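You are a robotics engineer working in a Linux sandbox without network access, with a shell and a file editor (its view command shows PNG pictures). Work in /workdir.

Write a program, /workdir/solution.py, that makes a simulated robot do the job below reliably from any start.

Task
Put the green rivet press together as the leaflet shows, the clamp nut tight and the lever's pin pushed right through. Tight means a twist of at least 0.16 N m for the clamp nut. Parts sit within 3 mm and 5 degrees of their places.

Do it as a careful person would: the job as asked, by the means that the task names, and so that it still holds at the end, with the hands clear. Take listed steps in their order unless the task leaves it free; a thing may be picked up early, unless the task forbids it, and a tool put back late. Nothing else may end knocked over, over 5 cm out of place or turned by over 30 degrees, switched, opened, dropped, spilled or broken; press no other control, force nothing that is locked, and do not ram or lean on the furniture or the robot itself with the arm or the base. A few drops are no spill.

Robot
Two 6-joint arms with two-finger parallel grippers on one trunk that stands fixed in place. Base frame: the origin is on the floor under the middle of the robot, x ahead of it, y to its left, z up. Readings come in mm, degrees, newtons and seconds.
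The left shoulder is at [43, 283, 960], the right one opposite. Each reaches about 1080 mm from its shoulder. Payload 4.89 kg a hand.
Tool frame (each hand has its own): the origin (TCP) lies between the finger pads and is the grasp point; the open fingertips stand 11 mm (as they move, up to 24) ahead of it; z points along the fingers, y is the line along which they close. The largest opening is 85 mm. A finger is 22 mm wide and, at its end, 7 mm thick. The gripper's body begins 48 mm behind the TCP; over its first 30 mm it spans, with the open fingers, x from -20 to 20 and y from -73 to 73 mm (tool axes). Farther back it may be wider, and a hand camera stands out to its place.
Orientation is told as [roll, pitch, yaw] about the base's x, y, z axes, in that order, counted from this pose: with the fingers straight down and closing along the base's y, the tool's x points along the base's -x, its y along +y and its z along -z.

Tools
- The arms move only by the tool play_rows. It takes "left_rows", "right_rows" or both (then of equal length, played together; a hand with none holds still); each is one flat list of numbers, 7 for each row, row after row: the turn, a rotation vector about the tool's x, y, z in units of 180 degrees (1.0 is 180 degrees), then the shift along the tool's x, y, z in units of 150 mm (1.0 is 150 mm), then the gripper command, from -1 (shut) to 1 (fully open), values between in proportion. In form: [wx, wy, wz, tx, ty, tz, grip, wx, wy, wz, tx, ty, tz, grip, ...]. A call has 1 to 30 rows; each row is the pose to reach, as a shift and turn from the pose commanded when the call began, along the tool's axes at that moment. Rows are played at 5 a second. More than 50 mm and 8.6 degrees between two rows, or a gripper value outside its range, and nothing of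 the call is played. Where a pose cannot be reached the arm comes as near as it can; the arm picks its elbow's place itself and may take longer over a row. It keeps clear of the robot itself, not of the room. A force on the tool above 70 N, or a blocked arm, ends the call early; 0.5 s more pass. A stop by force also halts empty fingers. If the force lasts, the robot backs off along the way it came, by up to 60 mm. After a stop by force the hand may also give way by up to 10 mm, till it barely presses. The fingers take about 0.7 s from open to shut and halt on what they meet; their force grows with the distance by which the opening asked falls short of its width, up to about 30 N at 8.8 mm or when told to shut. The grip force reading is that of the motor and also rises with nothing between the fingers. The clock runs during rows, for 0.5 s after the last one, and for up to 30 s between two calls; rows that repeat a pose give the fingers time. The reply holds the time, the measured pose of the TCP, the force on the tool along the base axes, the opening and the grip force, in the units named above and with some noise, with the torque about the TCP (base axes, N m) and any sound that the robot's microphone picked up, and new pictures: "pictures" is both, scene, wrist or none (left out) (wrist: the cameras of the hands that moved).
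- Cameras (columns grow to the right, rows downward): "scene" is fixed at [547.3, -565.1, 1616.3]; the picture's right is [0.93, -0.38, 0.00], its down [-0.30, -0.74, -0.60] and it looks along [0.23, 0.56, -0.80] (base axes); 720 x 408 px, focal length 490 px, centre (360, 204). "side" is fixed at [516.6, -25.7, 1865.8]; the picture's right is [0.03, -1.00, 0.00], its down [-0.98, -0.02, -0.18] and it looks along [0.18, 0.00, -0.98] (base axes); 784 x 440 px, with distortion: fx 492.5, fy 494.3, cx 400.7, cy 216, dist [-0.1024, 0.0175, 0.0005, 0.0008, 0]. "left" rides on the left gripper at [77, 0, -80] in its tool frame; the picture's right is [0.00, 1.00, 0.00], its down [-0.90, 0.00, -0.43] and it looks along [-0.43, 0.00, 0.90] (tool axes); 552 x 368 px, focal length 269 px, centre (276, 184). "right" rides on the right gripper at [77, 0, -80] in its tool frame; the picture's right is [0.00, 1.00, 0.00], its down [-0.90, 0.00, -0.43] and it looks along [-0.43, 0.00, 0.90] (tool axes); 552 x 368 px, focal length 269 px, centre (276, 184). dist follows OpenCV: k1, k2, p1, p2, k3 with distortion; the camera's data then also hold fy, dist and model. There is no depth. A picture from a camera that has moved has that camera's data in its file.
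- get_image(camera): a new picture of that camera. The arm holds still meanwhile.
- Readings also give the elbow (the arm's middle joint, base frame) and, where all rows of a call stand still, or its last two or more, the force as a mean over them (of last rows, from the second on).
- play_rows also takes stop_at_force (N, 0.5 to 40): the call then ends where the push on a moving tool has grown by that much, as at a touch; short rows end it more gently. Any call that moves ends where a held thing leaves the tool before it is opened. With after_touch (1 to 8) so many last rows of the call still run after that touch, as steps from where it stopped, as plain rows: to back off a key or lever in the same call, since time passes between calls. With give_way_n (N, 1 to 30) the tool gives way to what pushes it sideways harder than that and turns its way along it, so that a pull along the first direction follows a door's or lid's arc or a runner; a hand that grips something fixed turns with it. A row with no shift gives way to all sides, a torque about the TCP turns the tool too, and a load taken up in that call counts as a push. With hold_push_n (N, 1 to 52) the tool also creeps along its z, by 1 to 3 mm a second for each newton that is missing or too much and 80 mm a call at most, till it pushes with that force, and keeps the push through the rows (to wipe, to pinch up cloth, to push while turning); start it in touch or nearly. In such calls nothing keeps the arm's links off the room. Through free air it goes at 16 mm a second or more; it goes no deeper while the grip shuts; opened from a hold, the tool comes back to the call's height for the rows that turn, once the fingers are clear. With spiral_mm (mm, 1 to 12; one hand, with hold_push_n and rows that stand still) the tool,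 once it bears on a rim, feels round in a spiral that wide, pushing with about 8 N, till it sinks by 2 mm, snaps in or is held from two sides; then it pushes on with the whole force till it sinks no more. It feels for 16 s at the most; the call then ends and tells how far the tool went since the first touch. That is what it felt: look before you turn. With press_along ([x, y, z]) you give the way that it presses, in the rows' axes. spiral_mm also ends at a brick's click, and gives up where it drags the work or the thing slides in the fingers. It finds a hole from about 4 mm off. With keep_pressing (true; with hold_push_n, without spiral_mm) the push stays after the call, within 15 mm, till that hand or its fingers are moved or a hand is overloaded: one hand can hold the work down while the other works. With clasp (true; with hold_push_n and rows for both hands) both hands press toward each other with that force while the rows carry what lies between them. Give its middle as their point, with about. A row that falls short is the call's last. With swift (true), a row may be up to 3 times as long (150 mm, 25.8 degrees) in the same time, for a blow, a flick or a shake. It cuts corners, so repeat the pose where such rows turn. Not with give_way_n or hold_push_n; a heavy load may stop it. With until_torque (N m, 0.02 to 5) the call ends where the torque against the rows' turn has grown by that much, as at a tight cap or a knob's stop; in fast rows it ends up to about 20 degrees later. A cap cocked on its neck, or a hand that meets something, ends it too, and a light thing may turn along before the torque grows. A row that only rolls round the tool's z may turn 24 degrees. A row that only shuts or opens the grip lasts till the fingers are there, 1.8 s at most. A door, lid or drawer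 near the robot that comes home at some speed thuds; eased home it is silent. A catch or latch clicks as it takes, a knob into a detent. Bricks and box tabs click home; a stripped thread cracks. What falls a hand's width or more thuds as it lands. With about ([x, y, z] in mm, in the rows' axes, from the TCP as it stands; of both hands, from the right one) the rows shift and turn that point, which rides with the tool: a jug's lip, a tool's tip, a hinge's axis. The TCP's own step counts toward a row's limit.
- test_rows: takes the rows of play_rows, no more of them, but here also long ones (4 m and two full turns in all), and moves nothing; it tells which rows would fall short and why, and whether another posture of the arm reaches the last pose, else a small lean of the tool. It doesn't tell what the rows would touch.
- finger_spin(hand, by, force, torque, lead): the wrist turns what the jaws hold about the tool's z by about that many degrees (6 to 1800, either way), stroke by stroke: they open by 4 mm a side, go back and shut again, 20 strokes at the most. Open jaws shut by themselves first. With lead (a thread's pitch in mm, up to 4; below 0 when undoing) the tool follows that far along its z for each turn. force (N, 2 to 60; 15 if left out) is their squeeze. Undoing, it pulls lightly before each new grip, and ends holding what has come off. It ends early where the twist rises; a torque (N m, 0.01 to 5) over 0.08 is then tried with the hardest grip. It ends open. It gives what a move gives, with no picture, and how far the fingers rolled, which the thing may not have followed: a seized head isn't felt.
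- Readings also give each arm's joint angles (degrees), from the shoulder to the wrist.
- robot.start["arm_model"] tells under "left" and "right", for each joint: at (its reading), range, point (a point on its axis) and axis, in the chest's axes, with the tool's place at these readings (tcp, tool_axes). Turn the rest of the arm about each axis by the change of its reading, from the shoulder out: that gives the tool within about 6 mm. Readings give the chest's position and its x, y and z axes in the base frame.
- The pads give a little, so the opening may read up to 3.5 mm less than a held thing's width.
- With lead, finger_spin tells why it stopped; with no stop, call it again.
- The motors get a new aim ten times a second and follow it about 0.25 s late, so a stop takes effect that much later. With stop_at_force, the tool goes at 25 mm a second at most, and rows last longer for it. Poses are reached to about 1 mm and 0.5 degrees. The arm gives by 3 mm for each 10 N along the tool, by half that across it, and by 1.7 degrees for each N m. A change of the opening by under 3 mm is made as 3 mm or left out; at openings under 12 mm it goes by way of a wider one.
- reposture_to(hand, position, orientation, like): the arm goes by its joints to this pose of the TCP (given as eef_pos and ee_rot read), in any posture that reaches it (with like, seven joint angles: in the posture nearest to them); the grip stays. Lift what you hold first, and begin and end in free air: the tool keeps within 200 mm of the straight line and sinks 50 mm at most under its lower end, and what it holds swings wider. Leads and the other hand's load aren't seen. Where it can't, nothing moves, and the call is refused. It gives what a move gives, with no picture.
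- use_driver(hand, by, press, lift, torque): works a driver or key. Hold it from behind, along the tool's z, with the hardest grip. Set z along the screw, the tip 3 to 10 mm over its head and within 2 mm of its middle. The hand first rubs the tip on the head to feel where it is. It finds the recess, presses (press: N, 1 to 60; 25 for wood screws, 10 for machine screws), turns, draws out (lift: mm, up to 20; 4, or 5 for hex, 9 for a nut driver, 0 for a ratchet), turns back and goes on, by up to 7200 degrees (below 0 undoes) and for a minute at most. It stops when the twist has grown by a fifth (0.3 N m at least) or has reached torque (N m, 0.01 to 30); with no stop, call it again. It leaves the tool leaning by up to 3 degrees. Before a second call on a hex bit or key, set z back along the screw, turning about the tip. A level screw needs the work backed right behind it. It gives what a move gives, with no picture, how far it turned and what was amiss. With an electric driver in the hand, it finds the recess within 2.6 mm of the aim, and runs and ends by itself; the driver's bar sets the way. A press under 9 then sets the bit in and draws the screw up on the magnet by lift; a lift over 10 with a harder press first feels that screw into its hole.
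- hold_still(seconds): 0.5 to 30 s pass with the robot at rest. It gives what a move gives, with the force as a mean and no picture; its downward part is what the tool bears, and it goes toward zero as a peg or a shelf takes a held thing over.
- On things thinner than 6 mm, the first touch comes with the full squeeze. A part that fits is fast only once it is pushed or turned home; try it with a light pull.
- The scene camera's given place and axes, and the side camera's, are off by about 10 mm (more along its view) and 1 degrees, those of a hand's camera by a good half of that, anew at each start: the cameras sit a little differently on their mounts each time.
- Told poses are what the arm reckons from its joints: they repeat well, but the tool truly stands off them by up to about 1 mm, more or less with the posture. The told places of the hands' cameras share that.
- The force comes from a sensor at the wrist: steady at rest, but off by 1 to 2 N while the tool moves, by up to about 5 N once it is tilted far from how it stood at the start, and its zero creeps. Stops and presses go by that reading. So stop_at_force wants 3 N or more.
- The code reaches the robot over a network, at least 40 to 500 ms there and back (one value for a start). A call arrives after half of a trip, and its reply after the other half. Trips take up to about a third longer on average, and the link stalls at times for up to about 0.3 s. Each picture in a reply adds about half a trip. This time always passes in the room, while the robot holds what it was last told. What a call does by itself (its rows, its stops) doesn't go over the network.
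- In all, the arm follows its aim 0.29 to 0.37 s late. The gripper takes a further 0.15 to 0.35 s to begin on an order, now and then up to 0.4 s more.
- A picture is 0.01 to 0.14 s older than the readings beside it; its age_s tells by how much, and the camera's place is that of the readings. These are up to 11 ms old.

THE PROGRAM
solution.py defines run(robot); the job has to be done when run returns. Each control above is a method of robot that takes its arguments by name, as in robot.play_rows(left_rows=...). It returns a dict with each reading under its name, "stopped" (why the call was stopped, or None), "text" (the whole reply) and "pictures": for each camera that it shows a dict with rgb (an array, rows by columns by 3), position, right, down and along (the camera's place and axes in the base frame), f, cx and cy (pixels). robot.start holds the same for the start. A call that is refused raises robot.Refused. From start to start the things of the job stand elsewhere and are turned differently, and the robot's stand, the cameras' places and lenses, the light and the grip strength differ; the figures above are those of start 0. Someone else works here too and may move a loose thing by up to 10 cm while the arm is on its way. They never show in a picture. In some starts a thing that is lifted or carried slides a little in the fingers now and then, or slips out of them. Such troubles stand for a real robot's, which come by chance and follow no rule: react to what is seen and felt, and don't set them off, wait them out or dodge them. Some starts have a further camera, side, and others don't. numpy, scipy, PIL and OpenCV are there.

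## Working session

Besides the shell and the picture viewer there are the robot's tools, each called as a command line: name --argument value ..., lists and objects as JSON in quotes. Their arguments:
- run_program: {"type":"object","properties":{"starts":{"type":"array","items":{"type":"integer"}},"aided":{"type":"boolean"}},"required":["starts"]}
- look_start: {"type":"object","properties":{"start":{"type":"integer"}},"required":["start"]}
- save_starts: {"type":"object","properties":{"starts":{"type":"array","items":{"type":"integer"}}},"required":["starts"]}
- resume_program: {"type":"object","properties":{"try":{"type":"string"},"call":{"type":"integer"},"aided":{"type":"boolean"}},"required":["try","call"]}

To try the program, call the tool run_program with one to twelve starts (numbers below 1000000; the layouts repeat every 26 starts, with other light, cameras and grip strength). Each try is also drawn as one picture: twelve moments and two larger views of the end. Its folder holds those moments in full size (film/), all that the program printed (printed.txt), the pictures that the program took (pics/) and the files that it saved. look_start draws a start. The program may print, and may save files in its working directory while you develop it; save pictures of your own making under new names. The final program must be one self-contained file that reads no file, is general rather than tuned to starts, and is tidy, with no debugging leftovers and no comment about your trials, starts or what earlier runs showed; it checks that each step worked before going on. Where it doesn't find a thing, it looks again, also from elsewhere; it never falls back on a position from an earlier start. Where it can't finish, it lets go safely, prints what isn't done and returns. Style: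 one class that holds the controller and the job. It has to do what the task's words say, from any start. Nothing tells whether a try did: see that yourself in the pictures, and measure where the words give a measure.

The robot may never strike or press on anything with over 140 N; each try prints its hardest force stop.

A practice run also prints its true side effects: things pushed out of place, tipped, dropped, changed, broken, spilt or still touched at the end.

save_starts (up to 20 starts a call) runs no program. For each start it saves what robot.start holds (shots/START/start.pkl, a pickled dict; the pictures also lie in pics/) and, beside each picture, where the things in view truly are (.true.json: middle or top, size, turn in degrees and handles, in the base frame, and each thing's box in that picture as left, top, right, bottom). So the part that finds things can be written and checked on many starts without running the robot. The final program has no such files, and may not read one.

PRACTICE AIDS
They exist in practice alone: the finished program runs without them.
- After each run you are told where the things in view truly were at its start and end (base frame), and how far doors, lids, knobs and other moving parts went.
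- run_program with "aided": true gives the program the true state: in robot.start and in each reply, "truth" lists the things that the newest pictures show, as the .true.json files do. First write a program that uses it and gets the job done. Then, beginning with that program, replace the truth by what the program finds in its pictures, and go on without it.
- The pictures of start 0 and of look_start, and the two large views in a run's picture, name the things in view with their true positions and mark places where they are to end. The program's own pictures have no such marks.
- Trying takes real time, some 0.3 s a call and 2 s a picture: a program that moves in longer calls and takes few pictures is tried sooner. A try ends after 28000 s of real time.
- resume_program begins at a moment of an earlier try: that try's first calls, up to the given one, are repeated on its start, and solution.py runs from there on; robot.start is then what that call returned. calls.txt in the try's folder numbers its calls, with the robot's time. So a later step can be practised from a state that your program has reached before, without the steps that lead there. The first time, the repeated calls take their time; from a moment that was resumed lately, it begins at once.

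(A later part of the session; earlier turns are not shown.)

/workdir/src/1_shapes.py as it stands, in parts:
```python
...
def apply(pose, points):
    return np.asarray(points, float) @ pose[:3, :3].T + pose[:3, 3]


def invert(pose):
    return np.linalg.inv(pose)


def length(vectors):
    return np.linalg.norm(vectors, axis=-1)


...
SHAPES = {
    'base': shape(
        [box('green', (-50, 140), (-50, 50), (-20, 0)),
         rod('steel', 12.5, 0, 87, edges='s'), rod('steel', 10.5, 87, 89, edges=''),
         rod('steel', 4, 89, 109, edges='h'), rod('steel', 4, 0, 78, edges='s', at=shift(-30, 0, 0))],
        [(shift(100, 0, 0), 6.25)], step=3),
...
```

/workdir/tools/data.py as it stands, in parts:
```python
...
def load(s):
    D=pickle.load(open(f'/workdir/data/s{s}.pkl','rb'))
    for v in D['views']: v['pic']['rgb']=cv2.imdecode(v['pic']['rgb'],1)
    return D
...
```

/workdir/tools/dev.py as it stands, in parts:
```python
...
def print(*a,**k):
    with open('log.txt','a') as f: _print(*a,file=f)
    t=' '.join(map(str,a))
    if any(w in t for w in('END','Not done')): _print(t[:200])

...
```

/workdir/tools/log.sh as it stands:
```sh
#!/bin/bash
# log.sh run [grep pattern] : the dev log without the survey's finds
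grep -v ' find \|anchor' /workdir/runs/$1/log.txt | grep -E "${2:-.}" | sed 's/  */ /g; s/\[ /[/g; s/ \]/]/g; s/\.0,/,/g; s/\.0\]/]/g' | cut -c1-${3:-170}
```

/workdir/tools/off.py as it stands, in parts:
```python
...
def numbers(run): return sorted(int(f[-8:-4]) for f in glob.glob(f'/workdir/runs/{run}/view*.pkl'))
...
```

```bash
cd /workdir; cat tools/dev.py; cat tools/data.py tools/mont.py
```

```text
# ======== development hooks (not part of the final program)
import sys, pickle, time, traceback, os
np.set_printoptions(precision=1, suppress=True, linewidth=200)

def true_poses(truth):
    out={}
    for t in truth or []:
        n=t['name'].split()[-1]; out[n]=t
    return out

_print=print
def print(*a,**k):
    with open('log.txt','a') as f: _print(*a,file=f)
    t=' '.join(map(str,a))
    if any(w in t for w in('END','Not done')): _print(t[:200])

class Proxy:
    def __init__(s,r,n=0): s.r=r; s.n=n; s.start=r.start; s.Refused=r.Refused; s.truth={}; s.raw=None
    def __getattr__(s,k):
        f=getattr(s.r,k)
        def g(**kw):
            s.n+=1; rep=f(**kw)
            if k=='get_image': s.truth=true_poses(rep.get('truth')); s.raw=rep['pictures'][kw['camera']]
            else:
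                if rep['stopped'] and 'as much as was asked' not in rep['stopped']: print('      STOP',s.n,rep['stopped'][:150])
                for key in rep:
                    if 'sound' in key and rep[key]: print('      SOUND',s.n,rep[key])
            return rep
        return g

class Dev(RivetPress):
    def say(s,*a): print(f'[{s.robot.n} {s.reply["time_s"]:.0f}s]',*a,flush=True)
    def err(s,n,pose):
        t=s.robot.truth.get(n)
        if t is None: return ''
        e=apply(pose,SHAPES[n].middle)-t['centre']
        return f"err {e} true {t['centre']} yaw {t['yaw']:.0f} tilt {t['tilt']}"
    def look(s,hand):
        v=super().look(hand); v.n=s.robot.n; v.truth=s.robot.truth
        raw=dict(s.robot.raw); raw['rgb']=cv2.imencode('.jpg',raw['rgb'],[1,97,cv2.IMWRITE_JPEG_SAMPLING_FACTOR,cv2.IMWRITE_JPEG_SAMPLING_FACTOR_444])[1]
        pickle.dump(dict(pic=raw,hand=hand,tools=v.tools,gaps=v.gaps,truth=s.robot.truth,where=dict(s.where),mount=s.mount,mount_error=s.mount_error,bench=s.bench,bench_colour=s.bench_colour,held={h:vars(l).copy() for h,l in s.held.items()},done=list(s.done)),open(f'view{v.n:04d}.pkl','wb'))
        return v
    def anchored_look(s,hand):
        v=super().anchored_look(hand); s.say('    anchor',hand,v.offset); return v
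    def find(s,name,views,fallen=False):
        t=time.time(); f=super().find(name,views,fallen); m=apply(f.pose,SHAPES[name].middle)
        tr=[v.truth[name] for v in views if name in v.truth]
        s.say(f'  {"refind" if name in s.last_seen else "find"} {name} {m} up {f.pose[2,2]:.1f} views {len(views)} col {f.colour:.2f} sup {f.support:.2f}',f'err {m-tr[-1]["centre"]}' if tr else '',f'{time.time()-t:.0f}s'); return f
    def polish(s,name,views,g):
        f=super().polish(name,views,g)
        if sys._getframe(1).f_code.co_name=='pick': s.say(f'    polish {name} col {f.colour:.2f} sup {f.support:.2f}',s.err(name,f.pose))
        return f
    def plan(s,name,pose,hands,goals,way):
        t=time.time(); p=super().plan(name,pose,hands,goals,way)
        if p:
            a=pose@p.reach; b=p.goal@p.grip; d=lambda T:f'yaw {bearing(T[:3,1])-90:.0f} lean {np.degrees(np.arcsin(T[:3,2]@np.cross(T[:3,1],[0,0,1]))):.0f}'
            s.say(f'  plan {name} {p.hand} cost {p.cost:.1f} open {p.opening} w {p.width} pick {a[:3,3]} {d(a)} -> {b[:3,3]} {d(b)} {time.time()-t:.0f}s')
        else: s.say(f'  plan {name} none {time.time()-t:.0f}s')
        return p
    def refine(s,*a,**k):
        s.lastfit=super().refine(*a,**k); return s.lastfit
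    def check_hold(s,hand,views):
        g=s.held[hand].trusted; p=super().check_hold(hand,views); n=s.held[hand].name; m=SHAPES[n].middle
        d=apply(invert(s.held[hand].grip),m)-apply(invert(g),m)
        sup=s.refine(n,p,views,[.01]*6,reaches=(1.5,)).support
        s.say(f'    hold {n} gap {s.gap(hand)} shift {d} turn {spin_of(invert(s.held[hand].grip)@g)} sup {sup:.2f}','DOUBT'*s.held[hand].doubtful,s.err(n,p)); return p
    def watch(s,*hands):
        v=super().watch(*hands)
        if 'head' in s.done:
            r=invert(s.where['base'])@s.where['head']; s.say(f'    head {r[:3,3]} {spin_of(r)} sup {s.lastfit.support:.2f}',s.err('head',s.where['head']))
        return v
    def correct(s,hand,pose,share):
        a=s.aim[hand]; r=super().correct(hand,pose,share); s.say(f'    correct {s.held[hand].name} {r:.2f}',s.aim[hand][:3,3]-a[:3,3],spin_of(s.aim[hand]@invert(a))); return r
    def insert(s,hand,**k):
        n=s.robot.n; p=s.tool(hand); name=s.held[hand].name; w=s.places(name)[1]
        try: super().insert(hand,**k)
        finally: s.say(f'  push {name} left {(s.tool(hand)[:3,3]-p[:3,3]+w)@unit(w):.1f} calls {s.robot.n-n}',s.reply[hand+'_ft_force'])
    def stir(s,hand): s.say('  STIR',s.tool(s.other(hand))[:3,3]); super().stir(hand)
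    def look_across(s,hand,name):
        t=time.time(); super().look_across(hand,name); s.say('  ACROSS',name,s.reply[hand+'_eef_pos'],s.reply[hand+'_ee_rot'],f'{time.time()-t:.0f}s')
    def pin_standoff(s,hand):
        r=super().pin_standoff(hand); s.say(f'  standoff {r:.1f}',s.err('pin',s.where['pin'])); return r
    def lose(s,name): s.say('  LOSE',name,s.err(name,s.where[name])); super().lose(name)
    def fits(s,*a,**k):
        r=super().fits(*a,**k); s.lastbest=r[0]; return r
    def follow(s,hand,poses,**o):
        p=s.tool(hand); r=super().follow(hand,poses,**o)
        if 'spiral_mm' in o: s.say('  SPIRAL from',p[:3,3],'moved',s.tool(hand)[:3,3]-p[:3,3])
        if 'until_torque' in o and not r: s.say('  torque stop',s.reply[hand+'_eef_pos'],s.reply[hand+'_ee_rot'],s.reply[hand+'_wrist_torque'])
        return r
    def twist(s,hand):
        t=super().twist(hand); s.tw.append(t); return t
    def nip_up(s,hand,yaw):
        s.tw=[]; r=super().nip_up(hand,yaw); s.say('  nip',r,' '.join(f'{t*100:.0f}' for t in s.tw)); return r
    def sits(s,name,views,goal):
        r=super().sits(name,views,goal); f=s.lastbest; m=SHAPES[name].middle
        s.say(f'  sits {name} {r} {apply(f.pose,m)-apply(goal,m)} sup {f.support:.2f} col {f.colour:.2f}',s.err(name,f.pose)); return r
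    def find_base(s):
        super().find_base(); s.say('base',s.where['base'][:3,3],f"{bearing(s.where['base'][:3,0]):.2f}")
    def attempt(s,title,step,*a):
        s.follow('left',[s.aim['left']]) if s.where else None
        pickle.dump({k:v for k,v in vars(s).items() if k not in('robot','reply','troubles','views')},open(f'state{s.robot.n:04d}.pkl','wb'))
        s.say('STEP',step.__name__,*a,f'cpu {time.process_time():.0f}')
        def logged(*a):
            try: step(*a)
            except Exception as e: s.say('TROUBLE',repr(e)[:150],[f.name for f in traceback.extract_tb(e.__traceback__)][-4:]); raise
        return super().attempt(title,logged,*a)

def run(robot):
    if RESUME:
        b=Dev.__new__(Dev); vars(b).update(pickle.loads(RESUME)); b.robot=Proxy(robot,RESUME_AT); b.reply=robot.start; b.troubles=RuntimeError,ValueError,robot.Refused; b.views=[]
    else: b=Dev(Proxy(robot))
    b.run(); b.say('END',f'cpu {time.process_time():.0f}')
import pickle,numpy as np,cv2
def load(s):
    D=pickle.load(open(f'/workdir/data/s{s}.pkl','rb'))
    for v in D['views']: v['pic']['rgb']=cv2.imdecode(v['pic']['rgb'],1)
    return D
def true_poses(G,truth):
    """truth list -> poses in the frames of SHAPES (resting parts only)"""
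    shift,turn,S=G['shift'],G['turn'],G['SHAPES']; out={}
    for t in truth:
        n=t['name'].split()[-1]; c=shift(t['centre'])
        if n=='leaflet': out[n]=shift(*t['centre'][:2],740)@turn('z',t['yaw']+90)@shift(-96.5,0,0)
        elif n=='pin': out[n]=c@turn('z',t['yaw']+90)@turn('y',90)@turn('z',90)@shift(-S[n].middle)
        elif n=='lever': out[n]=c@turn('z',t['yaw'])@turn('y',3.2 if t['centre'][2]>756 else -1)@shift(-S[n].middle)
        else: out[n]=c@turn('z',t['yaw'])@shift(-S[n].middle)
    return out
def fixtures(G,col):
    shift,turn=G['shift'],G['turn']; r=turn('z',-90)
    return dict(base=shift(col[0],col[1],760)@r,block=shift(col[0]+90,col[1]-270,790)@r,cradle=shift(col[0]-85,col[1]-275,740)@r)
import sys, cv2, numpy as np
def mont(files, out, cols=2, scale=1.0, labels=True):
    ims=[]
    for f in files:
        im=cv2.imread(f) if isinstance(f,str) else f
        if im is None: continue
        im=cv2.resize(im,None,fx=scale,fy=scale,interpolation=cv2.INTER_CUBIC if scale>1 else cv2.INTER_AREA)
        if labels and isinstance(f,str): cv2.putText(im,f[-32:],(3,12),cv2.FONT_HERSHEY_SIMPLEX,0.4,(0,255,255),1)
        ims.append(im)
    h=max(i.shape[0] for i in ims); w=max(i.shape[1] for i in ims)
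    rows=(len(ims)+cols-1)//cols
    M=np.zeros((rows*h,cols*w,3),np.uint8)
    for k,i in enumerate(ims):
        M[(k//cols)*h:(k//cols)*h+i.shape[0],(k%cols)*w:(k%cols)*w+i.shape[1]]=i
    cv2.imwrite(out,M)
if __name__=='__main__':
    mont(sys.argv[4:],sys.argv[1],int(sys.argv[2]),float(sys.argv[3]))
```

```bash
cd /workdir; export OMP_NUM_THREADS=1 OPENBLAS_NUM_THREADS=1; cat > tmp/t20.py <<'E'
exec(open('/workdir/tools/off.py').read())
import collections
idx=collections.defaultdict(list)
for run in ['022_start0','023_start0','024_start0']+[f'025_start{i}' for i in range(1,9)]:
    for n in numbers(run):
        v=pickle.load(open(f'/workdir/runs/{run}/view{n:04d}.pkl','rb'))
        for h,l in v['held'].items():
            idx[l['name']].append((run,n,h==v['hand'],l['name'] in (v['truth'] or {})))
pickle.dump(dict(idx),open('/workdir/tmp/held_index.pkl','wb'))
for k,l in idx.items(): print(k,len(l),sum(x[2] for x in l),sum(x[3] for x in l))
v=pickle.load(open(f'/workdir/runs/025_start3/view{idx["die"][-1][1]:04d}.pkl','rb')) if 0 else None
run,n,_,_=[x for x in idx['die'] if x[0]=='025_start3'][1]
v=pickle.load(open(f'/workdir/runs/{run}/view{n:04d}.pkl','rb'))
for k,t in v['truth'].items(): print(k,t)
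E
python tmp/t20.py
```

```text
die 73 59 73
guard 18 18 18
collar 20 20 20
head 18 18 18
nut 24 21 24
spring 59 50 59
ram 22 20 22
pin 281 127 281
lever 249 128 249
die {'name': 'brass rivet die', 'centre': [788.0, 99.0, 786.0], 'size': [22.0, 22.0, 34.0], 'yaw': -105.0, 'tilt': 2, 'foot_top_z': [769.0, 804.0]}
guard {'name': 'die guard', 'centre': [632.0, 390.0, 749.0], 'size': [44.0, 44.0, 18.0], 'yaw': 24.0, 'tilt': 0, 'foot_top_z': [740.0, 758.0]}
collar {'name': 'column collar', 'centre': [918.0, 234.0, 770.0], 'size': [38.0, 38.0, 60.0], 'yaw': -154.0, 'tilt': 0, 'foot_top_z': [740.0, 800.0]}
head {'name': 'press head', 'centre': [843.0, 488.0, 786.0], 'size': [162.0, 42.0, 92.0], 'yaw': 100.0, 'tilt': 0, 'foot_top_z': [740.0, 832.0]}
spring {'name': 'return spring', 'centre': [706.0, 30.0, 755.0], 'size': [22.0, 22.0, 30.0], 'yaw': 87.0, 'tilt': 0, 'foot_top_z': [740.0, 770.0]}
ram {'name': 'press ram', 'centre': [715.0, 246.0, 787.0], 'size': [28.0, 28.0, 94.0], 'yaw': -3.0, 'tilt': 0, 'foot_top_z': [740.0, 834.0]}
lever {'name': 'press lever', 'centre': [771.0, -125.0, 751.0], 'size': [225.0, 24.0, 24.0], 'yaw': -79.0, 'tilt': 1, 'foot_top_z': [737.0, 766.0]}
pin {'name': 'pivot pin', 'centre': [864.0, -193.0, 748.0], 'size': [18.0, 16.0, 58.0], 'yaw': -98.0, 'tilt': 90, 'foot_top_z': [740.0, 756.0]}
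nut {'name': 'clamp nut', 'centre': [845.0, 299.0, 748.0], 'size': [42.0, 42.0, 16.0], 'yaw': -113.0, 'tilt': 0, 'foot_top_z': [740.0, 756.0]}
leaflet {'name': 'leaflet', 'centre': [1082.0, 139.0, 873.0], 'size': [420.0, 193.0, 265.0], 'yaw': -98.0, 'tilt': 0, 'foot_top_z': [740.0, 1005.0]}
```

```bash
cd /workdir; export OMP_NUM_THREADS=1 OPENBLAS_NUM_THREADS=1; cat > tmp/t21.py <<'E'
exec(open('/workdir/tools/off.py').read())
idx=pickle.load(open('/workdir/tmp/held_index.pkl','rb'))
for name in sys.argv[1:]:
    last=None
    for run,n,own,tr in idx[name]:
        v=pickle.load(open(f'/workdir/runs/{run}/view{n:04d}.pkl','rb'))
        h,l=[(h,l) for h,l in v['held'].items() if l['name']==name][0]
        if not own: continue
        key=(run,l['reach'].tobytes(),l['origin'].tobytes())
        if key!=last: planned=l['trusted']; print('---',name,run,h,'w',l['width'],'lean %.0f'%np.degrees(np.arccos(abs(planned[2,2]))))
        last=key
        T=v['tools'][h]; P=T@invert(planned); t=v['truth'][name]
        d=(np.array(t['centre'])-apply(P,SHAPES[name].middle))@T[:3,:3]
        print(n,'true-planned in tool',d,'tilt true',t['tilt'],'planned %.1f'%np.degrees(np.arccos(np.clip(P[2,2],-1,1))),'gap',v['gaps'][h],'z',t['centre'][2])
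E
python tmp/t21.py die spring nut ram
```

```text
Traceback (most recent call last):
  File "/workdir/tmp/t21.py", line 10, in <module>
    if key!=last: planned=l['trusted']; print('---',name,run,h,'w',l['width'],'lean %.0f'%np.degrees(np.arccos(abs(planned[2,2]))))
                          ~^^^^^^^^^^^
KeyError: 'trusted'
```

```bash
cd /workdir; export OMP_NUM_THREADS=1 OPENBLAS_NUM_THREADS=1; sed -i "s/if not own: continue/if not own or 'trusted' not in l: continue/" tmp/t21.py; python tmp/t21.py die spring nut ram | sed 's/true-planned in tool//; s/  */ /g' | cut -c1-100
```

```text
--- die 025_start1 right w 22 lean 10
99 [0.4 0. 0.2] tilt true 0 planned 0.2 gap 22 z 838.0
102 [ 0.9 -0. 0.1] tilt true 2 planned 2.1 gap 22 z 785.0
104 [ 0.7 -0.5 -0.1] tilt true 2 planned 2.1 gap 22 z 786.0
106 [ 0.5 -0.5 0.3] tilt true 2 planned 2.1 gap 22 z 786.0
109 [ 0.5 -0.5 0.3] tilt true 2 planned 2.1 gap 22 z 786.0
--- die 025_start2 right w 22 lean 10
92 [-0.3 0.2 -0.3] tilt true 0 planned 0.1 gap 22 z 837.0
95 [-0.5 0.1 -0.6] tilt true 2 planned 2.4 gap 22 z 785.0
97 [-0.5 0. -0.6] tilt true 2 planned 2.4 gap 22 z 785.0
100 [-0.5 0. -0.6] tilt true 2 planned 2.4 gap 22 z 785.0
103 [-0.5 0.2 -1. ] tilt true 2 planned 1.9 gap 22 z 786.0
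106 [ 0.4 0.1 -0.6] tilt true 2 planned 2.4 gap 22 z 785.0
109 [-0.7 0.1 -1.2] tilt true 2 planned 2.4 gap 22 z 785.0
--- die 025_start3 right w 22 lean 10
95 [ 0. -0.9 -0.1] tilt true 0 planned 0.1 gap 22 z 838.0
98 [-0.8 -0.4 0.7] tilt true 2 planned 2.3 gap 22 z 786.0
100 [ 0.1 -0.8 0.5] tilt true 2 planned 2.3 gap 22 z 786.0
103 [ 0.1 -0.8 0.5] tilt true 2 planned 2.3 gap 22 z 786.0
--- die 025_start4 right w 22 lean 10
106 [ 1. -0.1 0.2] tilt true 0 planned 0.5 gap 22 z 837.0
110 [ 1.6 -0.3 -0.3] tilt true 2 planned 1.9 gap 22 z 784.0
112 [ 1.3 0.5 -0.7] tilt true 3 planned 2.1 gap 22 z 786.0
--- die 025_start5 right w 22 lean 10
100 [0.3 0. 0.1] tilt true 0 planned 0.2 gap 22 z 837.0
103 [ 0.4 -0.3 -0.1] tilt true 1 planned 0.3 gap 22 z 784.0
105 [ 0.6 0.3 -0.5] tilt true 3 planned 2.5 gap 22 z 786.0
107 [-0.3 0.1 -0.5] tilt true 3 planned 2.4 gap 22 z 786.0
112 [-0.2 0.2 -0.7] tilt true 3 planned 2.4 gap 22 z 786.0
127 [ 1.5 0.3 -0.9] tilt true 10 planned 2.2 gap 22 z 786.0
129 [ 1.8 -0.5 -1.7] tilt true 3 planned 5.3 gap 22 z 785.0
131 [ 1.8 -0.6 -1.8] tilt true 3 planned 5.3 gap 22 z 785.0
134 [ 1.8 -0.6 -1.8] tilt true 3 planned 5.3 gap 22 z 785.0
--- die 025_start6 right w 22 lean 10
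98 [-0. -0.2 -1.2] tilt true 0 planned 0.2 gap 22 z 838.0
102 [-0.8 -0.1 -1.4] tilt true 2 planned 2.0 gap 22 z 785.0
104 [-0.2 -0.3 -1.4] tilt true 3 planned 2.4 gap 22 z 786.0
107 [-0.3 -0.3 -1.4] tilt true 3 planned 2.4 gap 22 z 786.0
122 [-0.7 -0.1 -9.6] tilt true 29 planned 2.1 gap 22 z 793.0
124 [-0.4 -0.3 -9.6] tilt true 4 planned 22.7 gap 22 z 784.0
126 [-0.4 -0.3 -9.6] tilt true 4 planned 22.7 gap 22 z 784.0
129 [-0.3 -0.3 -9.5] tilt true 4 planned 22.7 gap 22 z 784.0
150 [ -2.8 0. -13.2] tilt true 6 planned 22.5 gap 22 z 852.0
--- die 025_start6 right w 22 lean 90
191 [ 0.8 0.4 -0.4] tilt true 90 planned 89.7 gap 22 z 796.0
195 [ 2. 0.2 -0.5] tilt true 92 planned 91.8 gap 22 z 807.0
--- die 025_start6 right w 22 lean 45
214 [ 0.6 0.7 -0.7] tilt true 90 planned 90.0 gap 22 z 796.0
218 [-0.8 -0.4 -0.2] tilt true 4 planned 3.8 gap 22 z 784.0
220 [-0.8 -0.5 0.3] tilt true 4 planned 3.7 gap 22 z 784.0
224 [-0.9 -0.2 0.3] tilt true 4 planned 3.7 gap 22 z 784.0
--- die 025_start7 right w 22 lean 10
93 [ 0.7 0.3 -0.1] tilt true 0 planned 0.4 gap 22 z 837.0
96 [ 0.5 -0.4 -0.8] tilt true 2 planned 1.9 gap 22 z 785.0
98 [ 0.4 0.3 -0.1] tilt true 2 planned 1.9 gap 22 z 785.0
100 [ 0.4 0. -0.3] tilt true 2 planned 1.6 gap 22 z 786.0
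103 [ 0.3 0. -0.4] tilt true 2 planned 1.6 gap 22 z 786.0
--- die 025_start8 right w 22 lean 10
98 [ 0.8 0.5 -1.7] tilt true 0 planned 0.4 gap 22 z 838.0
102 [ 0.6 0.1 -1. ] tilt true 2 planned 1.9 gap 22 z 785.0
104 [ 0.9 0.1 -1.3] tilt true 3 planned 2.3 gap 22 z 785.0
107 [ 0.9 0. -1.4] tilt true 3 planned 2.3 gap 22 z 785.0
122 [-0.3 0.3 -9.5] tilt true 22 planned 2.2 gap 22 z 793.0
124 [-0.4 0.2 -9.2] tilt true 4 planned 16.4 gap 22 z 785.0
126 [-0.7 0.8 -8.7] tilt true 4 planned 16.6 gap 22 z 784.0
129 [-0.6 0.7 -8.7] tilt true 4 planned 16.6 gap 22 z 784.0
--- spring 025_start2 left w 22 lean 10
359 [ 3.6 -0.2 8.6] tilt true 0 planned 0.6 gap 22 z 790.0
365 [3.2 0.2 8.6] tilt true 2 planned 1.5 gap 22 z 872.0
367 [ 3.1 -0.7 8.5] tilt true 3 planned 2.7 gap 22 z 873.0
369 [2.9 0. 8.7] tilt true 2 planned 1.5 gap 22 z 872.0
371 [ 3.5 -0.4 9. ] tilt true 3 planned 2.8 gap 22 z 872.0
373 [3. 0. 8.6] tilt true 5 planned 4.6 gap 22 z 872.0
389 [ 1.5 -0.5 -11.6] tilt true 1 planned 5.0 gap 21 z 892.0
391 [ 1.7 0.2 -11.2] tilt true 3 planned 1.7 gap 21 z 879.0
393 [ 2.3 0.3 -11.6] tilt true 3 planned 1.3 gap 21 z 879.0
396 [ 2.4 0.4 -11.6] tilt true 3 planned 1.3 gap 21 z 879.0
--- spring 025_start3 right w 22 lean 10
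366 [-0.2 -0.5 1.1] tilt true 0 planned 0.1 gap 22 z 800.0
370 [-0.5 -0.4 1.1] tilt true 13 planned 13.1 gap 22 z 870.0
372 [-1.1 0. 0.9] tilt true 7 planned 7.5 gap 22 z 871.0
374 [-0.5 0.1 0.7] tilt true 5 planned 5.4 gap 22 z 872.0
376 [-0.6 -0.1 1.3] tilt true 4 planned 4.3 gap 22 z 871.0
378 [-1.1 0.2 1.2] tilt true 4 planned 3.6 gap 22 z 871.0
391 [ 0.1 -0.6 1. ] tilt true 5 planned 4.8 gap 22 z 875.0
393 [ 0.2 -0.7 1.2] tilt true 5 planned 5.2 gap 22 z 875.0
397 [ 0.3 -0.8 0.8] tilt true 5 planned 5.2 gap 22 z 875.0
400 [ 0.1 -1. 1.1] tilt true 11 planned 10.9 gap 22 z 873.0
403 [ 0.7 -0.6 1.1] tilt true 2 planned 1.7 gap 22 z 873.0
406 [-0.4 -0.5 1.2] tilt true 4 planned 4.1 gap 22 z 873.0
--- spring 025_start4 right w 22 lean 10
354 [ 1.2 -0.1 0.2] tilt true 0 planned 0.4 gap 22 z 800.0
358 [ 0.6 -0.1 0.3] tilt true 0 planned 0.3 gap 22 z 872.0
360 [1. 0. 0.2] tilt true 1 planned 0.5 gap 22 z 876.0
362 [0.7 0.1 0.1] tilt true 1 planned 1.0 gap 22 z 877.0
366 [0.7 0.1 0.1] tilt true 1 planned 1.0 gap 22 z 877.0
--- spring 025_start5 right w 22 lean 10
418 [ 1.3 0. -0.4] tilt true 0 planned 0.2 gap 22 z 800.0
423 [ 1.6 0.4 -0. ] tilt true 0 planned 0.4 gap 22 z 873.0
--- spring 025_start6 right w 22 lean 20
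488 [-0.9 -0.2 0.4] tilt true 0 planned 0.2 gap 22 z 800.0
493 [-0.7 -0.6 0.3] tilt true 1 planned 0.7 gap 22 z 872.0
495 [-0.6 0.1 -0.4] tilt true 2 planned 2.6 gap 22 z 873.0
--- spring 025_start7 right w 22 lean 40
362 [ 0.8 -0.1 -1.4] tilt true 0 planned 0.3 gap 21 z 800.0
366 [ 0.6 -0.2 -1.6] tilt true 1 planned 0.8 gap 21 z 873.0
368 [ 1.2 0.2 -2. ] tilt true 5 planned 4.7 gap 21 z 873.0
370 [ 1.2 0.4 -1. ] tilt true 5 planned 4.3 gap 21 z 872.0
375 [ 1.4 0.2 -1.1] tilt true 5 planned 4.3 gap 21 z 872.0
378 [ 1.4 -0.2 -2.2] tilt true 7 planned 6.7 gap 21 z 873.0
--- spring 025_start8 left w 22 lean 10
416 [ 1. -1.2 -2.5] tilt true 0 planned 0.3 gap 22 z 800.0
420 [ 1.7 -0.1 -3.3] tilt true 0 planned 0.5 gap 22 z 874.0
422 [ 1. 0.3 -2.7] tilt true 4 planned 4.3 gap 22 z 875.0
424 [ 1.1 0.3 -2.7] tilt true 4 planned 4.3 gap 22 z 875.0
436 [ 1.5 0.5 -2.8] tilt true 4 planned 4.2 gap 22 z 876.0
438 [ 1.6 -0.1 -3. ] tilt true 4 planned 4.2 gap 22 z 876.0
451 [ 1.4 0.4 -3. ] tilt true 4 planned 4.2 gap 22 z 876.0
453 [ 1.2 0.7 -3.2] tilt true 4 planned 4.2 gap 22 z 876.0
456 [ 1.2 0.7 -3.2] tilt true 4 planned 4.2 gap 22 z 876.0
--- nut 025_start2 left w 41 lean 10
209 [ 0.5 -0.4 -0.2] tilt true 0 planned 0.3 gap 41 z 793.0
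213 [ 0.9 -0.3 -0.3] tilt true 0 planned 0.2 gap 41 z 884.0
--- nut 025_start3 left w 41 lean 10
219 [ 1. -0.5 0.8] tilt true 0 planned 0.2 gap 42 z 793.0
222 [ 0.7 -0.3 0.4] tilt true 0 planned 0.2 gap 42 z 885.0
--- nut 025_start4 left w 41 lean 20
209 [ 1.7 -0.2 -0.3] tilt true 0 planned 0.2 gap 41 z 793.0
213 [ 1.5 -0.2 -0.1] tilt true 0 planned 0.5 gap 41 z 883.0
--- nut 025_start5 left w 41 lean 15
272 [ 0.5 -0.4 -0.5] tilt true 0 planned 0.2 gap 41 z 793.0
275 [ 0.1 -0.2 -0.6] tilt true 0 planned 0.4 gap 41 z 884.0
--- nut 025_start6 left w 41 lean 10
347 [ 1.3 -0.2 1.7] tilt true 0 planned 0.6 gap 41 z 792.0
351 [ 1.1 -0.6 1.5] tilt true 1 planned 0.2 gap 41 z 882.0
--- nut 025_start7 left w 41 lean 10
200 [-1.9 0.5 -0.6] tilt true 0 planned 0.1 gap 41 z 793.0
203 [-1.8 0.3 -1.1] tilt true 0 planned 0.6 gap 41 z 886.0
205 [-1.7 -0.1 -0.1] tilt true 1 planned 1.1 gap 41 z 885.0
209 [-1.3 0.6 -0.3] tilt true 1 planned 1.1 gap 41 z 885.0
212 [-1.6 0.2 -0.3] tilt true 0 planned 0.6 gap 41 z 884.0
215 [-1.2 0.1 -0.8] tilt true 0 planned 0.6 gap 41 z 883.0
--- nut 025_start8 left w 41 lean 10
241 [ 0.9 -0.1 -2. ] tilt true 0 planned 0.3 gap 41 z 793.0
246 [ 0.9 -0.2 -2. ] tilt true 0 planned 0.3 gap 41 z 884.0
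248 [ 0.7 -0.3 -2. ] tilt true 0 planned 0.2 gap 41 z 884.0
--- ram 025_start3 left w 28 lean 10
438 [-0.4 -0.1 0.3] tilt true 0 planned 0.3 gap 28 z 832.0
442 [-0.4 -0.6 0.7] tilt true 1 planned 0.7 gap 28 z 933.0
--- ram 025_start4 right w 28 lean 15
400 [ 1.2 -1. 0.3] tilt true 1 planned 0.2 gap 28 z 831.0
403 [ 1.9 -0.6 -0.7] tilt true 1 planned 0.4 gap 28 z 934.0
--- ram 025_start5 right w 28 lean 10
441 [ 0.2 0.3 -1.7] tilt true 0 planned 0.2 gap 28 z 832.0
444 [-0.3 -0.6 -1.7] tilt true 1 planned 0.7 gap 28 z 934.0
446 [-0.3 0.2 -1.9] tilt true 2 planned 1.9 gap 28 z 935.0
448 [-0. -0.3 -1.3] tilt true 3 planned 2.7 gap 28 z 935.0
453 [-0. -0.3 -1.3] tilt true 3 planned 2.6 gap 28 z 935.0
456 [ 0.3 -0.1 -1.9] tilt true 1 planned 0.8 gap 28 z 933.0
--- ram 025_start6 right w 28 lean 10
515 [ 0.1 -0.6 -1.4] tilt true 0 planned 0.2 gap 28 z 832.0
518 [ 0.3 -0.6 -1.2] tilt true 0 planned 0.5 gap 28 z 933.0
520 [-0. -0. -0.6] tilt true 1 planned 0.4 gap 28 z 933.0
--- ram 025_start7 right w 28 lean 10
403 [-0.2 -0.7 -1.5] tilt true 0 planned 0.1 gap 28 z 833.0
406 [ 0.3 -0.2 -1.4] tilt true 1 planned 0.5 gap 28 z 934.0
408 [-0.7 -0.2 -0.7] tilt true 0 planned 0.5 gap 28 z 933.0
--- ram 025_start8 left w 28 lean 10
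475 [ 0.9 -1.2 -1.6] tilt true 0 planned 0.5 gap 28 z 832.0
478 [-0.4 -0.3 -1.5] tilt true 1 planned 0.5 gap 28 z 933.0
```

```bash
cd /workdir; export OMP_NUM_THREADS=1 OPENBLAS_NUM_THREADS=1; cat > tmp/t22.py <<'E'
exec(open('/workdir/tools/off.py').read())
idx=pickle.load(open('/workdir/tmp/held_index.pkl','rb'))
for name in sys.argv[1:]:
  for run,n,own,tr in idx[name]:
    if own: continue
    v=pickle.load(open(f'/workdir/runs/{run}/view{n:04d}.pkl','rb'))
    t=v['truth'][name]; print(name,run,n,'dist %.0f'%length(np.array(v['pic']['position'])-t['centre']),np.round(v['pic']['along'],2),t['tilt'])
E
python tmp/t22.py die spring nut ram; tools/log.sh 025_start6 | sed -n 1,45p
```

```text
die 025_start1 110 dist 709 [ 0.4  0.  -0.9] 2
die 025_start2 101 dist 650 [ 0.4  0.  -0.9] 2
die 025_start2 104 dist 650 [ 0.4  0.  -0.9] 2
die 025_start2 107 dist 650 [ 0.4  0.  -0.9] 2
die 025_start2 110 dist 651 [ 0.4  0.  -0.9] 2
die 025_start3 104 dist 589 [ 0.4  0.  -0.9] 2
die 025_start5 113 dist 719 [ 0.4  0.  -0.9] 3
die 025_start5 135 dist 720 [ 0.4  0.  -0.9] 3
die 025_start6 108 dist 683 [ 0.4 -0.  -0.9] 3
die 025_start6 130 dist 683 [ 0.4  0.  -0.9] 4
die 025_start6 225 dist 253 [ 0.2 -0.7 -0.7] 4
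die 025_start7 104 dist 650 [ 0.4 -0.  -0.9] 2
die 025_start8 108 dist 591 [ 0.4  0.  -0.9] 3
die 025_start8 130 dist 591 [ 0.4  0.  -0.9] 4
spring 025_start2 397 dist 263 [ 0.5  0.8 -0.4] 3
spring 025_start3 398 dist 257 [ 0.  -0.8 -0.6] 5
spring 025_start3 401 dist 256 [ 0.  -0.8 -0.6] 11
spring 025_start3 404 dist 255 [ 0.  -0.8 -0.6] 2
spring 025_start3 407 dist 256 [ 0.  -0.8 -0.6] 4
spring 025_start4 367 dist 261 [-0.  -0.9 -0.4] 1
spring 025_start7 376 dist 206 [ 0.6 -0.6 -0.4] 5
spring 025_start7 379 dist 206 [ 0.6 -0.6 -0.4] 7
spring 025_start8 457 dist 676 [ 0.4  0.  -0.9] 4
nut 025_start7 210 dist 261 [-0.   0.9 -0.4] 1
nut 025_start7 213 dist 260 [-0.   0.9 -0.4] 0
nut 025_start7 216 dist 260 [-0.   0.9 -0.4] 0
ram 025_start5 454 dist 243 [ 0.5 -0.8 -0.4] 3
ram 025_start5 457 dist 244 [ 0.5 -0.8 -0.4] 1
[0 0s] STEP find_base cpu 1
[58 122s] base [790.3 49.9 759.7] -90.22
[59 134s] STEP find_parts cpu 22
[86 282s] STEP fit die cpu 114
[86 282s] plan die right cost 2.7 open 40 w 22 pick [876.7 -220.9 822.6] yaw 0 lean 10 -> [786.6 -50.1 792.5] yaw -0 lean 10 10s
[89 291s] polish die col 0.31 sup 0.81 err [-0.5 0.2 -0.5] true [880, -220, 793] yaw -90 tilt 0
[92 295s] polish die col 0.31 sup 0.70 err [-0.2 0.1 -0.7] true [880, -220, 793] yaw -90 tilt 0
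[98 304s] hold die gap 21.8 shift [-1.6 0.1 0.3] turn [-0. -2.1 0.] sup 0.71 DOUBT err [1.8 0.3 -1.3] true [880, -220, 838] yaw -90 tilt 0
[102 311s] hold die gap 21.8 shift [0.1 0. -0.1] turn [0. 0. -0.] sup 0.68 DOUBT err [1.3 -0.3 -2.] true [789, -50, 785] yaw -91 tilt 2
[103 313s] correct die 0.67 [-0.3 -0. 0.5] [0.3 0.1 0.]
[106 316s] ACROSS die [519.9, 419.6, 1059.5] [0, -0.1, 0] 4s
[108 316s] hold die gap 21.8 shift [0.1 0.1 -0.1] turn [-0. 0. 0.] sup 0.68 err [1.7 -0.1 -2.1] true [788, -51, 786] yaw -91 tilt 3
[109 319s] correct die 1.09 [0.1 0.9 -0.3] [0. -0.4 0.]
[111 338s] SPIRAL from [786.1 -49.4 805.9] moved [0.5 -2.1 -3.9]
[113 357s] SPIRAL from [785.8 -51.7 801.8] moved [1.5 3.3 -1.5]
[115 361s] push die left 10.9 calls 6 [-0.6, 0.1, -0.8]
[115 361s] TROUBLE RuntimeError('the die does not go in') ['logged', 'fit', 'insert', 'insert']
die: the die does not go in
[122 372s] hold die gap 21.5 shift [-0.5 0.1 -8.8] turn [0. 24.7 -0.] sup 0.69 DOUBT err [1.7 -0.2 -1.4] true [788, -50, 793] yaw -81 tilt 29
[123 376s] correct die 13.88 [-8.6 -0. -11.5] [0.1 -24.7 -0.]
[124 376s] hold die gap 21.5 shift [-0.1 -0. 0.2] turn [0. -0. -0.] sup 0.76 DOUBT err [2.8 0. -0.5] true [787, -50, 784] yaw -80 tilt 4
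[125 378s] correct die 0.26 [0.2 -0.2 0.] [-0. 0.1 0.]
[128 381s] ACROSS die [520.1, 419.9, 1060.4] [0, -0.1, 0] 3s
[130 381s] hold die gap 21.5 shift [-0.1 -0. 0.2] turn [0. -0. -0.] sup 0.76 err [2.7 0.1 -0.5] true [787, -50, 784] yaw -80 tilt 4
[131 384s] correct die 0.32 [0.2 -0.2 0.] [-0. 0. -0.]
[133 403s] SPIRAL from [778.5 -50.2 795.1] moved [-1. -0.8 -1.]
[135 422s] SPIRAL from [776.5 -50.5 794.1] moved [-1.9 -1.3 -0.1]
[137 425s] push die left 21.0 calls 6 [0, -0.7, -0.6]
[137 425s] TROUBLE RuntimeError('the die does not go in') ['logged', 'fit', 'insert', 'insert']
die: the die does not go in
[141 433s] TROUBLE RuntimeError('the die sits too badly in the hand') ['logged', 'fit', 'present']
die: the die sits too badly in the hand
[150 447s] hold die gap 21.5 shift [-2.9 -0. -2.6] turn [0. 3.1 -0.] sup 0.73 DOUBT err [3. 0.2 -0.7] true [878, -220, 852] yaw -80 tilt 6
[156 458s] plan die right cost 2.1 open 40 w 22 pick [876.6 -220. 836.4] yaw 0 lean 10 -> [786.8 -50.2 792.6] yaw -0 lean 10 11s
[159 470s] polish die col 0.00 sup 0.25 err [-62.4 -2.6 55.4] true [951, -218, 751] yaw -92 tilt 90
[159 470s] LOSE die err [-71. -2. 55.4] true [951, -218, 751] yaw -92 tilt 90
[163 476s] refind die [937.8 -218.2 750.6] up -0.0 views 1 col 0.50 sup 0.51 err [-13.2 -0.2 -0.4] 4s
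[166 482s] refind die [951.5 -218.2 750.6] up 0.0 views 2 col 0.63 sup 0.65 err [0.5 -0.2 -0.4] 7s
[166 482s] plan die none 1s
[166 482s] plan die none 1s
[166 482s] plan die none 1s
[166 482s] plan die none 1s
[166 482s] plan die none 1s
[166 482s] plan die none 0s
[166 482s] plan die none 0s
```

```bash
cd /workdir; export OMP_NUM_THREADS=1 OPENBLAS_NUM_THREADS=1; python tmp/t21.py guard collar head | sed 's/true-planned in tool//; s/  */ /g; s/tilt true/t/; s/planned/p/' | cut -c1-80 | paste - - - ; python tmp/t21.py lever | sed 's/true-planned in tool//; s/  */ /g; s/tilt true/t/; s/planned/p/' | awk '/---/{print; c=0; next} {c++; if (c<=3 || c%4==0) print}' | cut -c1-80
```

```text
--- guard 025_start2 left w 44 lean 0	133 [0.7 0.2 0.1] t 0 p 0.3 gap 44 z 794.0	136 [ 1.1 -0.6 0.2] t 0 p 0.2 gap 43 z 795.0
--- guard 025_start3 left w 44 lean 0	130 [-0.4 -0.7 2.5] t 0 p 0.1 gap 44 z 794.0	133 [-0.7 -0.1 2.9] t 0 p 0.2 gap 44 z 795.0
--- guard 025_start4 left w 44 lean 10	136 [ 1.2 -0.2 0.1] t 0 p 0.1 gap 44 z 794.0	140 [ 1. 0.2 -0.6] t 0 p 0.2 gap 44 z 796.0
142 [ 1. 0.3 -0.5] t 0 p 0.3 gap 44 z 796.0	--- guard 025_start5 left w 44 lean 10	159 [ 0.4 -0.8 0.4] t 0 p 0.4 gap 43 z 794.0
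163 [ 0.2 -0.9 0.9] t 0 p 0.1 gap 43 z 795.0	--- guard 025_start6 left w 44 lean 40	264 [ 1.6 -0.1 -0.1] t 0 p 0.3 gap 44 z 794.0
269 [ 1.9 0.4 -0.4] t 1 p 0.4 gap 44 z 795.0	271 [ 1.9 0.2 -0.1] t 0 p 0.2 gap 44 z 796.0	--- guard 025_start7 left w 44 lean 0
129 [-0.7 0. -0.3] t 0 p 0.2 gap 44 z 794.0	133 [-0.5 0.2 -0.1] t 0 p 0.2 gap 44 z 796.0	--- guard 025_start8 left w 44 lean 0
158 [ 1.4 -0.6 -0.5] t 0 p 0.4 gap 44 z 793.0	162 [ 0.9 -0. -1.6] t 0 p 0.3 gap 44 z 796.0	--- collar 025_start2 left w 38 lean 10
161 [ 1.2 0. -0.5] t 0 p 0.1 gap 37 z 815.0	165 [ 1. -0. 0.1] t 0 p 0.2 gap 37 z 905.0	--- collar 025_start3 left w 38 lean 10
155 [ 0.8 -0.4 1. ] t 0 p 0.4 gap 38 z 814.0	159 [ 0. -1. 0.4] t 0 p 0.3 gap 38 z 906.0	--- collar 025_start4 left w 38 lean 10
160 [1.1 0.3 0.5] t 0 p 0.2 gap 37 z 815.0	163 [1. 0.4 0.6] t 0 p 0.1 gap 37 z 905.0	--- collar 025_start5 right w 38 lean 10
189 [ 6.1 10.3 44.7] t 0 p 0.2 gap 0 z 770.0	--- collar 025_start5 right w 38 lean 10	220 [ 0.5 -0.5 -1.3] t 0 p 0.1 gap 37 z 816.0
223 [ 1.2 0.3 -0.2] t 0 p 0.1 gap 37 z 905.0	--- collar 025_start6 left w 38 lean 30	291 [ 1.6 0.4 -0.7] t 0 p 0.1 gap 38 z 815.0
296 [ 1. -0.4 -0.1] t 0 p 0.3 gap 38 z 904.0	298 [ 1.5 -0.1 -0.8] t 1 p 0.3 gap 38 z 905.0	--- collar 025_start7 left w 38 lean 10
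151 [-1.2 0.4 -0.8] t 0 p 0.2 gap 38 z 815.0	154 [-0.8 0.8 -0.4] t 0 p 0.2 gap 38 z 906.0	--- collar 025_start8 right w 38 lean 30
186 [-0.7 0.4 -0.6] t 0 p 0.5 gap 37 z 815.0	191 [-1.1 0.1 -0.3] t 0 p 0.3 gap 37 z 905.0	193 [-0.9 0.4 -0.4] t 0 p 0.3 gap 37 z 905.0
--- head 025_start2 left w 42 lean 10	185 [ 0.8 -0.5 -0.1] t 0 p 0.4 gap 42 z 831.0	188 [0.6 0.1 0.7] t 0 p 0.3 gap 42 z 921.0
190 [ 0.6 -0.5 -0. ] t 0 p 0.1 gap 42 z 922.0	--- head 025_start3 left w 42 lean 10	181 [-0.5 0.2 0.9] t 0 p 0.1 gap 42 z 831.0
186 [ 0.1 -0.2 1.1] t 0 p 0.4 gap 42 z 922.0	--- head 025_start4 left w 42 lean 10	184 [ 0.3 0.4 -0.2] t 0 p 0.7 gap 42 z 831.0
190 [0.1 0.2 0.3] t 0 p 0.3 gap 42 z 922.0	--- head 025_start5 left w 42 lean 10	248 [-0.3 1. -0.5] t 0 p 0.5 gap 42 z 831.0
252 [-0.7 0.1 0. ] t 0 p 0.3 gap 42 z 922.0	--- head 025_start6 left w 42 lean 10	320 [-0.6 0.2 0.6] t 0 p 0.3 gap 42 z 831.0
326 [ 0.4 -0.4 0.7] t 0 p 0.2 gap 42 z 921.0	328 [ 0.2 -0.2 0.4] t 0 p 0.5 gap 42 z 921.0	--- head 025_start7 left w 42 lean 10
175 [-0.4 -0.2 0.8] t 0 p 0.2 gap 42 z 830.0	180 [-0.3 0.3 -0.4] t 0 p 0.1 gap 42 z 922.0	--- head 025_start8 left w 42 lean 0
217 [ 1.5 -0.2 -0.8] t 0 p 0.2 gap 42 z 831.0	221 [ 2. 0.3 -0.6] t 0 p 0.2 gap 42 z 921.0	
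--- lever 024_start0 right w 23.4 lean 22
563 [-2.2 -0.2 -3.9] t 3 p 4.1 gap 24 z 803.0
566 [-1.8 0.9 -4.4] t 4 p 2.8 gap 24 z 935.0
570 [-1.8 0.8 -4.4] t 4 p 2.8 gap 24 z 935.0
573 [-1.4 -0.1 -4.5] t 4 p 4.6 gap 24 z 930.0
593 [-2.3 0.4 -8. ] t 5 p 10.4 gap 24 z 931.0
606 [ -2.6 0.1 -11.1] t 10 p 8.7 gap 24 z 909.0
630 [ -3.4 -0.3 -16. ] t 11 p 16.8 gap 24 z 910.0
--- lever 024_start0 right w 10 lean 16
689 [ 2. 0.7 -1.3] t 13 p 12.6 gap 10 z 804.0
692 [ 1.6 0.1 -0.9] t 3 p 1.5 gap 10 z 932.0
695 [ 1.3 0.1 -1. ] t 3 p 1.5 gap 10 z 932.0
698 [ 1.7 0.2 -1. ] t 1 p 5.0 gap 10 z 929.0
--- lever 025_start3 right w 10 lean 16
481 [2.6 0.1 0.6] t 1 p 2.2 gap 10 z 796.0
486 [ 3.4 -0.4 0.8] t 1 p 2.4 gap 10 z 930.0
489 [ 3.3 -0.4 1. ] t 1 p 2.4 gap 10 z 930.0
492 [2.5 0. 1.1] t 1 p 1.6 gap 10 z 930.0
--- lever 025_start4 right w 10 lean 15
468 [ 3.8 -0.5 -2. ] t 1 p 1.4 gap 10 z 797.0
471 [ 3.4 -0.4 -1.8] t 1 p 0.1 gap 10 z 931.0
475 [ 3.2 -0.4 -1.7] t 1 p 0.1 gap 10 z 931.0
478 [ 3.3 -0.7 -2.4] t 1 p 0.7 gap 10 z 931.0
--- lever 025_start5 right w 10 lean 17
534 [ 2.1 0.2 -0.2] t 1 p 2.2 gap 10 z 797.0
539 [ 2.7 -0. -0.4] t 1 p 1.6 gap 10 z 930.0
542 [ 2.7 -0.1 -0.4] t 1 p 1.6 gap 10 z 930.0
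545 [ 2.3 -0.1 -0. ] t 1 p 2.0 gap 10 z 930.0
572 [2.8 0.1 0.4] t 1 p 2.2 gap 10 z 929.0
585 [2.5 0. 0.2] t 1 p 2.1 gap 10 z 902.0
--- lever 025_start7 right w 10 lean 1
475 [ 1.3 0.2 -0.1] t 1 p 1.7 gap 10 z 796.0
480 [ 2.2 -0.2 -0.3] t 1 p 1.0 gap 10 z 931.0
484 [ 2.3 -0.2 -0.3] t 1 p 1.0 gap 10 z 931.0
487 [1.9 0.1 0.1] t 1 p 1.2 gap 10 z 930.0
509 [ 1.5 -0.6 6.8] t 2 p 12.9 gap 10 z 932.0
529 [ 1.6 -0.2 7.2] t 2 p 12.7 gap 10 z 931.0
562 [1.5 0.2 6.9] t 1 p 14.9 gap 10 z 805.0
--- lever 025_start7 right w 10 lean 2
608 [1.3 0.1 0.5] t 1 p 1.9 gap 10 z 797.0
612 [ 1.9 -0.1 0.6] t 1 p 1.5 gap 10 z 929.0
616 [ 1.9 -0.1 0.6] t 1 p 1.5 gap 10 z 929.0
619 [2.1 0.1 1. ] t 1 p 1.9 gap 10 z 931.0
639 [ 2.4 -0.6 0.9] t 2 p 2.2 gap 10 z 905.0
678 [ 1.6 -0.4 1. ] t 10 p 10.1 gap 10 z 809.0
--- lever 025_start7 right w 10 lean 2
716 [ 0.9 -0.3 0.8] t 1 p 1.6 gap 10 z 796.0
719 [ 1.6 -0.3 0.9] t 1 p 1.4 gap 10 z 929.0
723 [ 1.6 -0.3 0.9] t 1 p 1.4 gap 10 z 929.0
726 [ 1.4 -0.1 0.9] t 1 p 1.5 gap 10 z 929.0
746 [1.7 0. 1.7] t 1 p 3.1 gap 10 z 931.0
766 [ 1.5 -0.1 2.2] t 1 p 3.1 gap 10 z 930.0
--- lever 025_start8 right w 10 lean 17
519 [ 2.7 0.3 -1.3] t 1 p 2.0 gap 10 z 796.0
524 [ 1.5 -0.1 -1.2] t 1 p 1.5 gap 10 z 930.0
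527 [ 1.6 -0.1 -1. ] t 1 p 1.5 gap 10 z 930.0
530 [ 2. -0.2 -1. ] t 1 p 2.1 gap 10 z 929.0
549 [ 1.3 -0.1 -1.5] t 1 p 14.5 gap 10 z 928.0
562 [ 2.4 -0.3 -2.2] t 11 p 14.7 gap 10 z 903.0
579 [ 1.6 0.4 -2.8] t 2 p 27.6 gap 10 z 930.0
--- lever 025_start8 right w 10 lean 17
656 [ 2.9 0.2 -1.7] t 5 p 5.4 gap 10 z 797.0
662 [ 1.7 -0.6 -1.6] t 1 p 1.4 gap 10 z 930.0
667 [ 1.6 -0.6 -1.4] t 1 p 1.4 gap 10 z 930.0
670 [ 2. -0.4 -1.5] t 1 p 1.9 gap 10 z 929.0
689 [ 2.1 -0. -1.1] t 1 p 14.5 gap 10 z 928.0
701 [ 1.6 0. -1.7] t 2 p 14.9 gap 10 z 929.0
```

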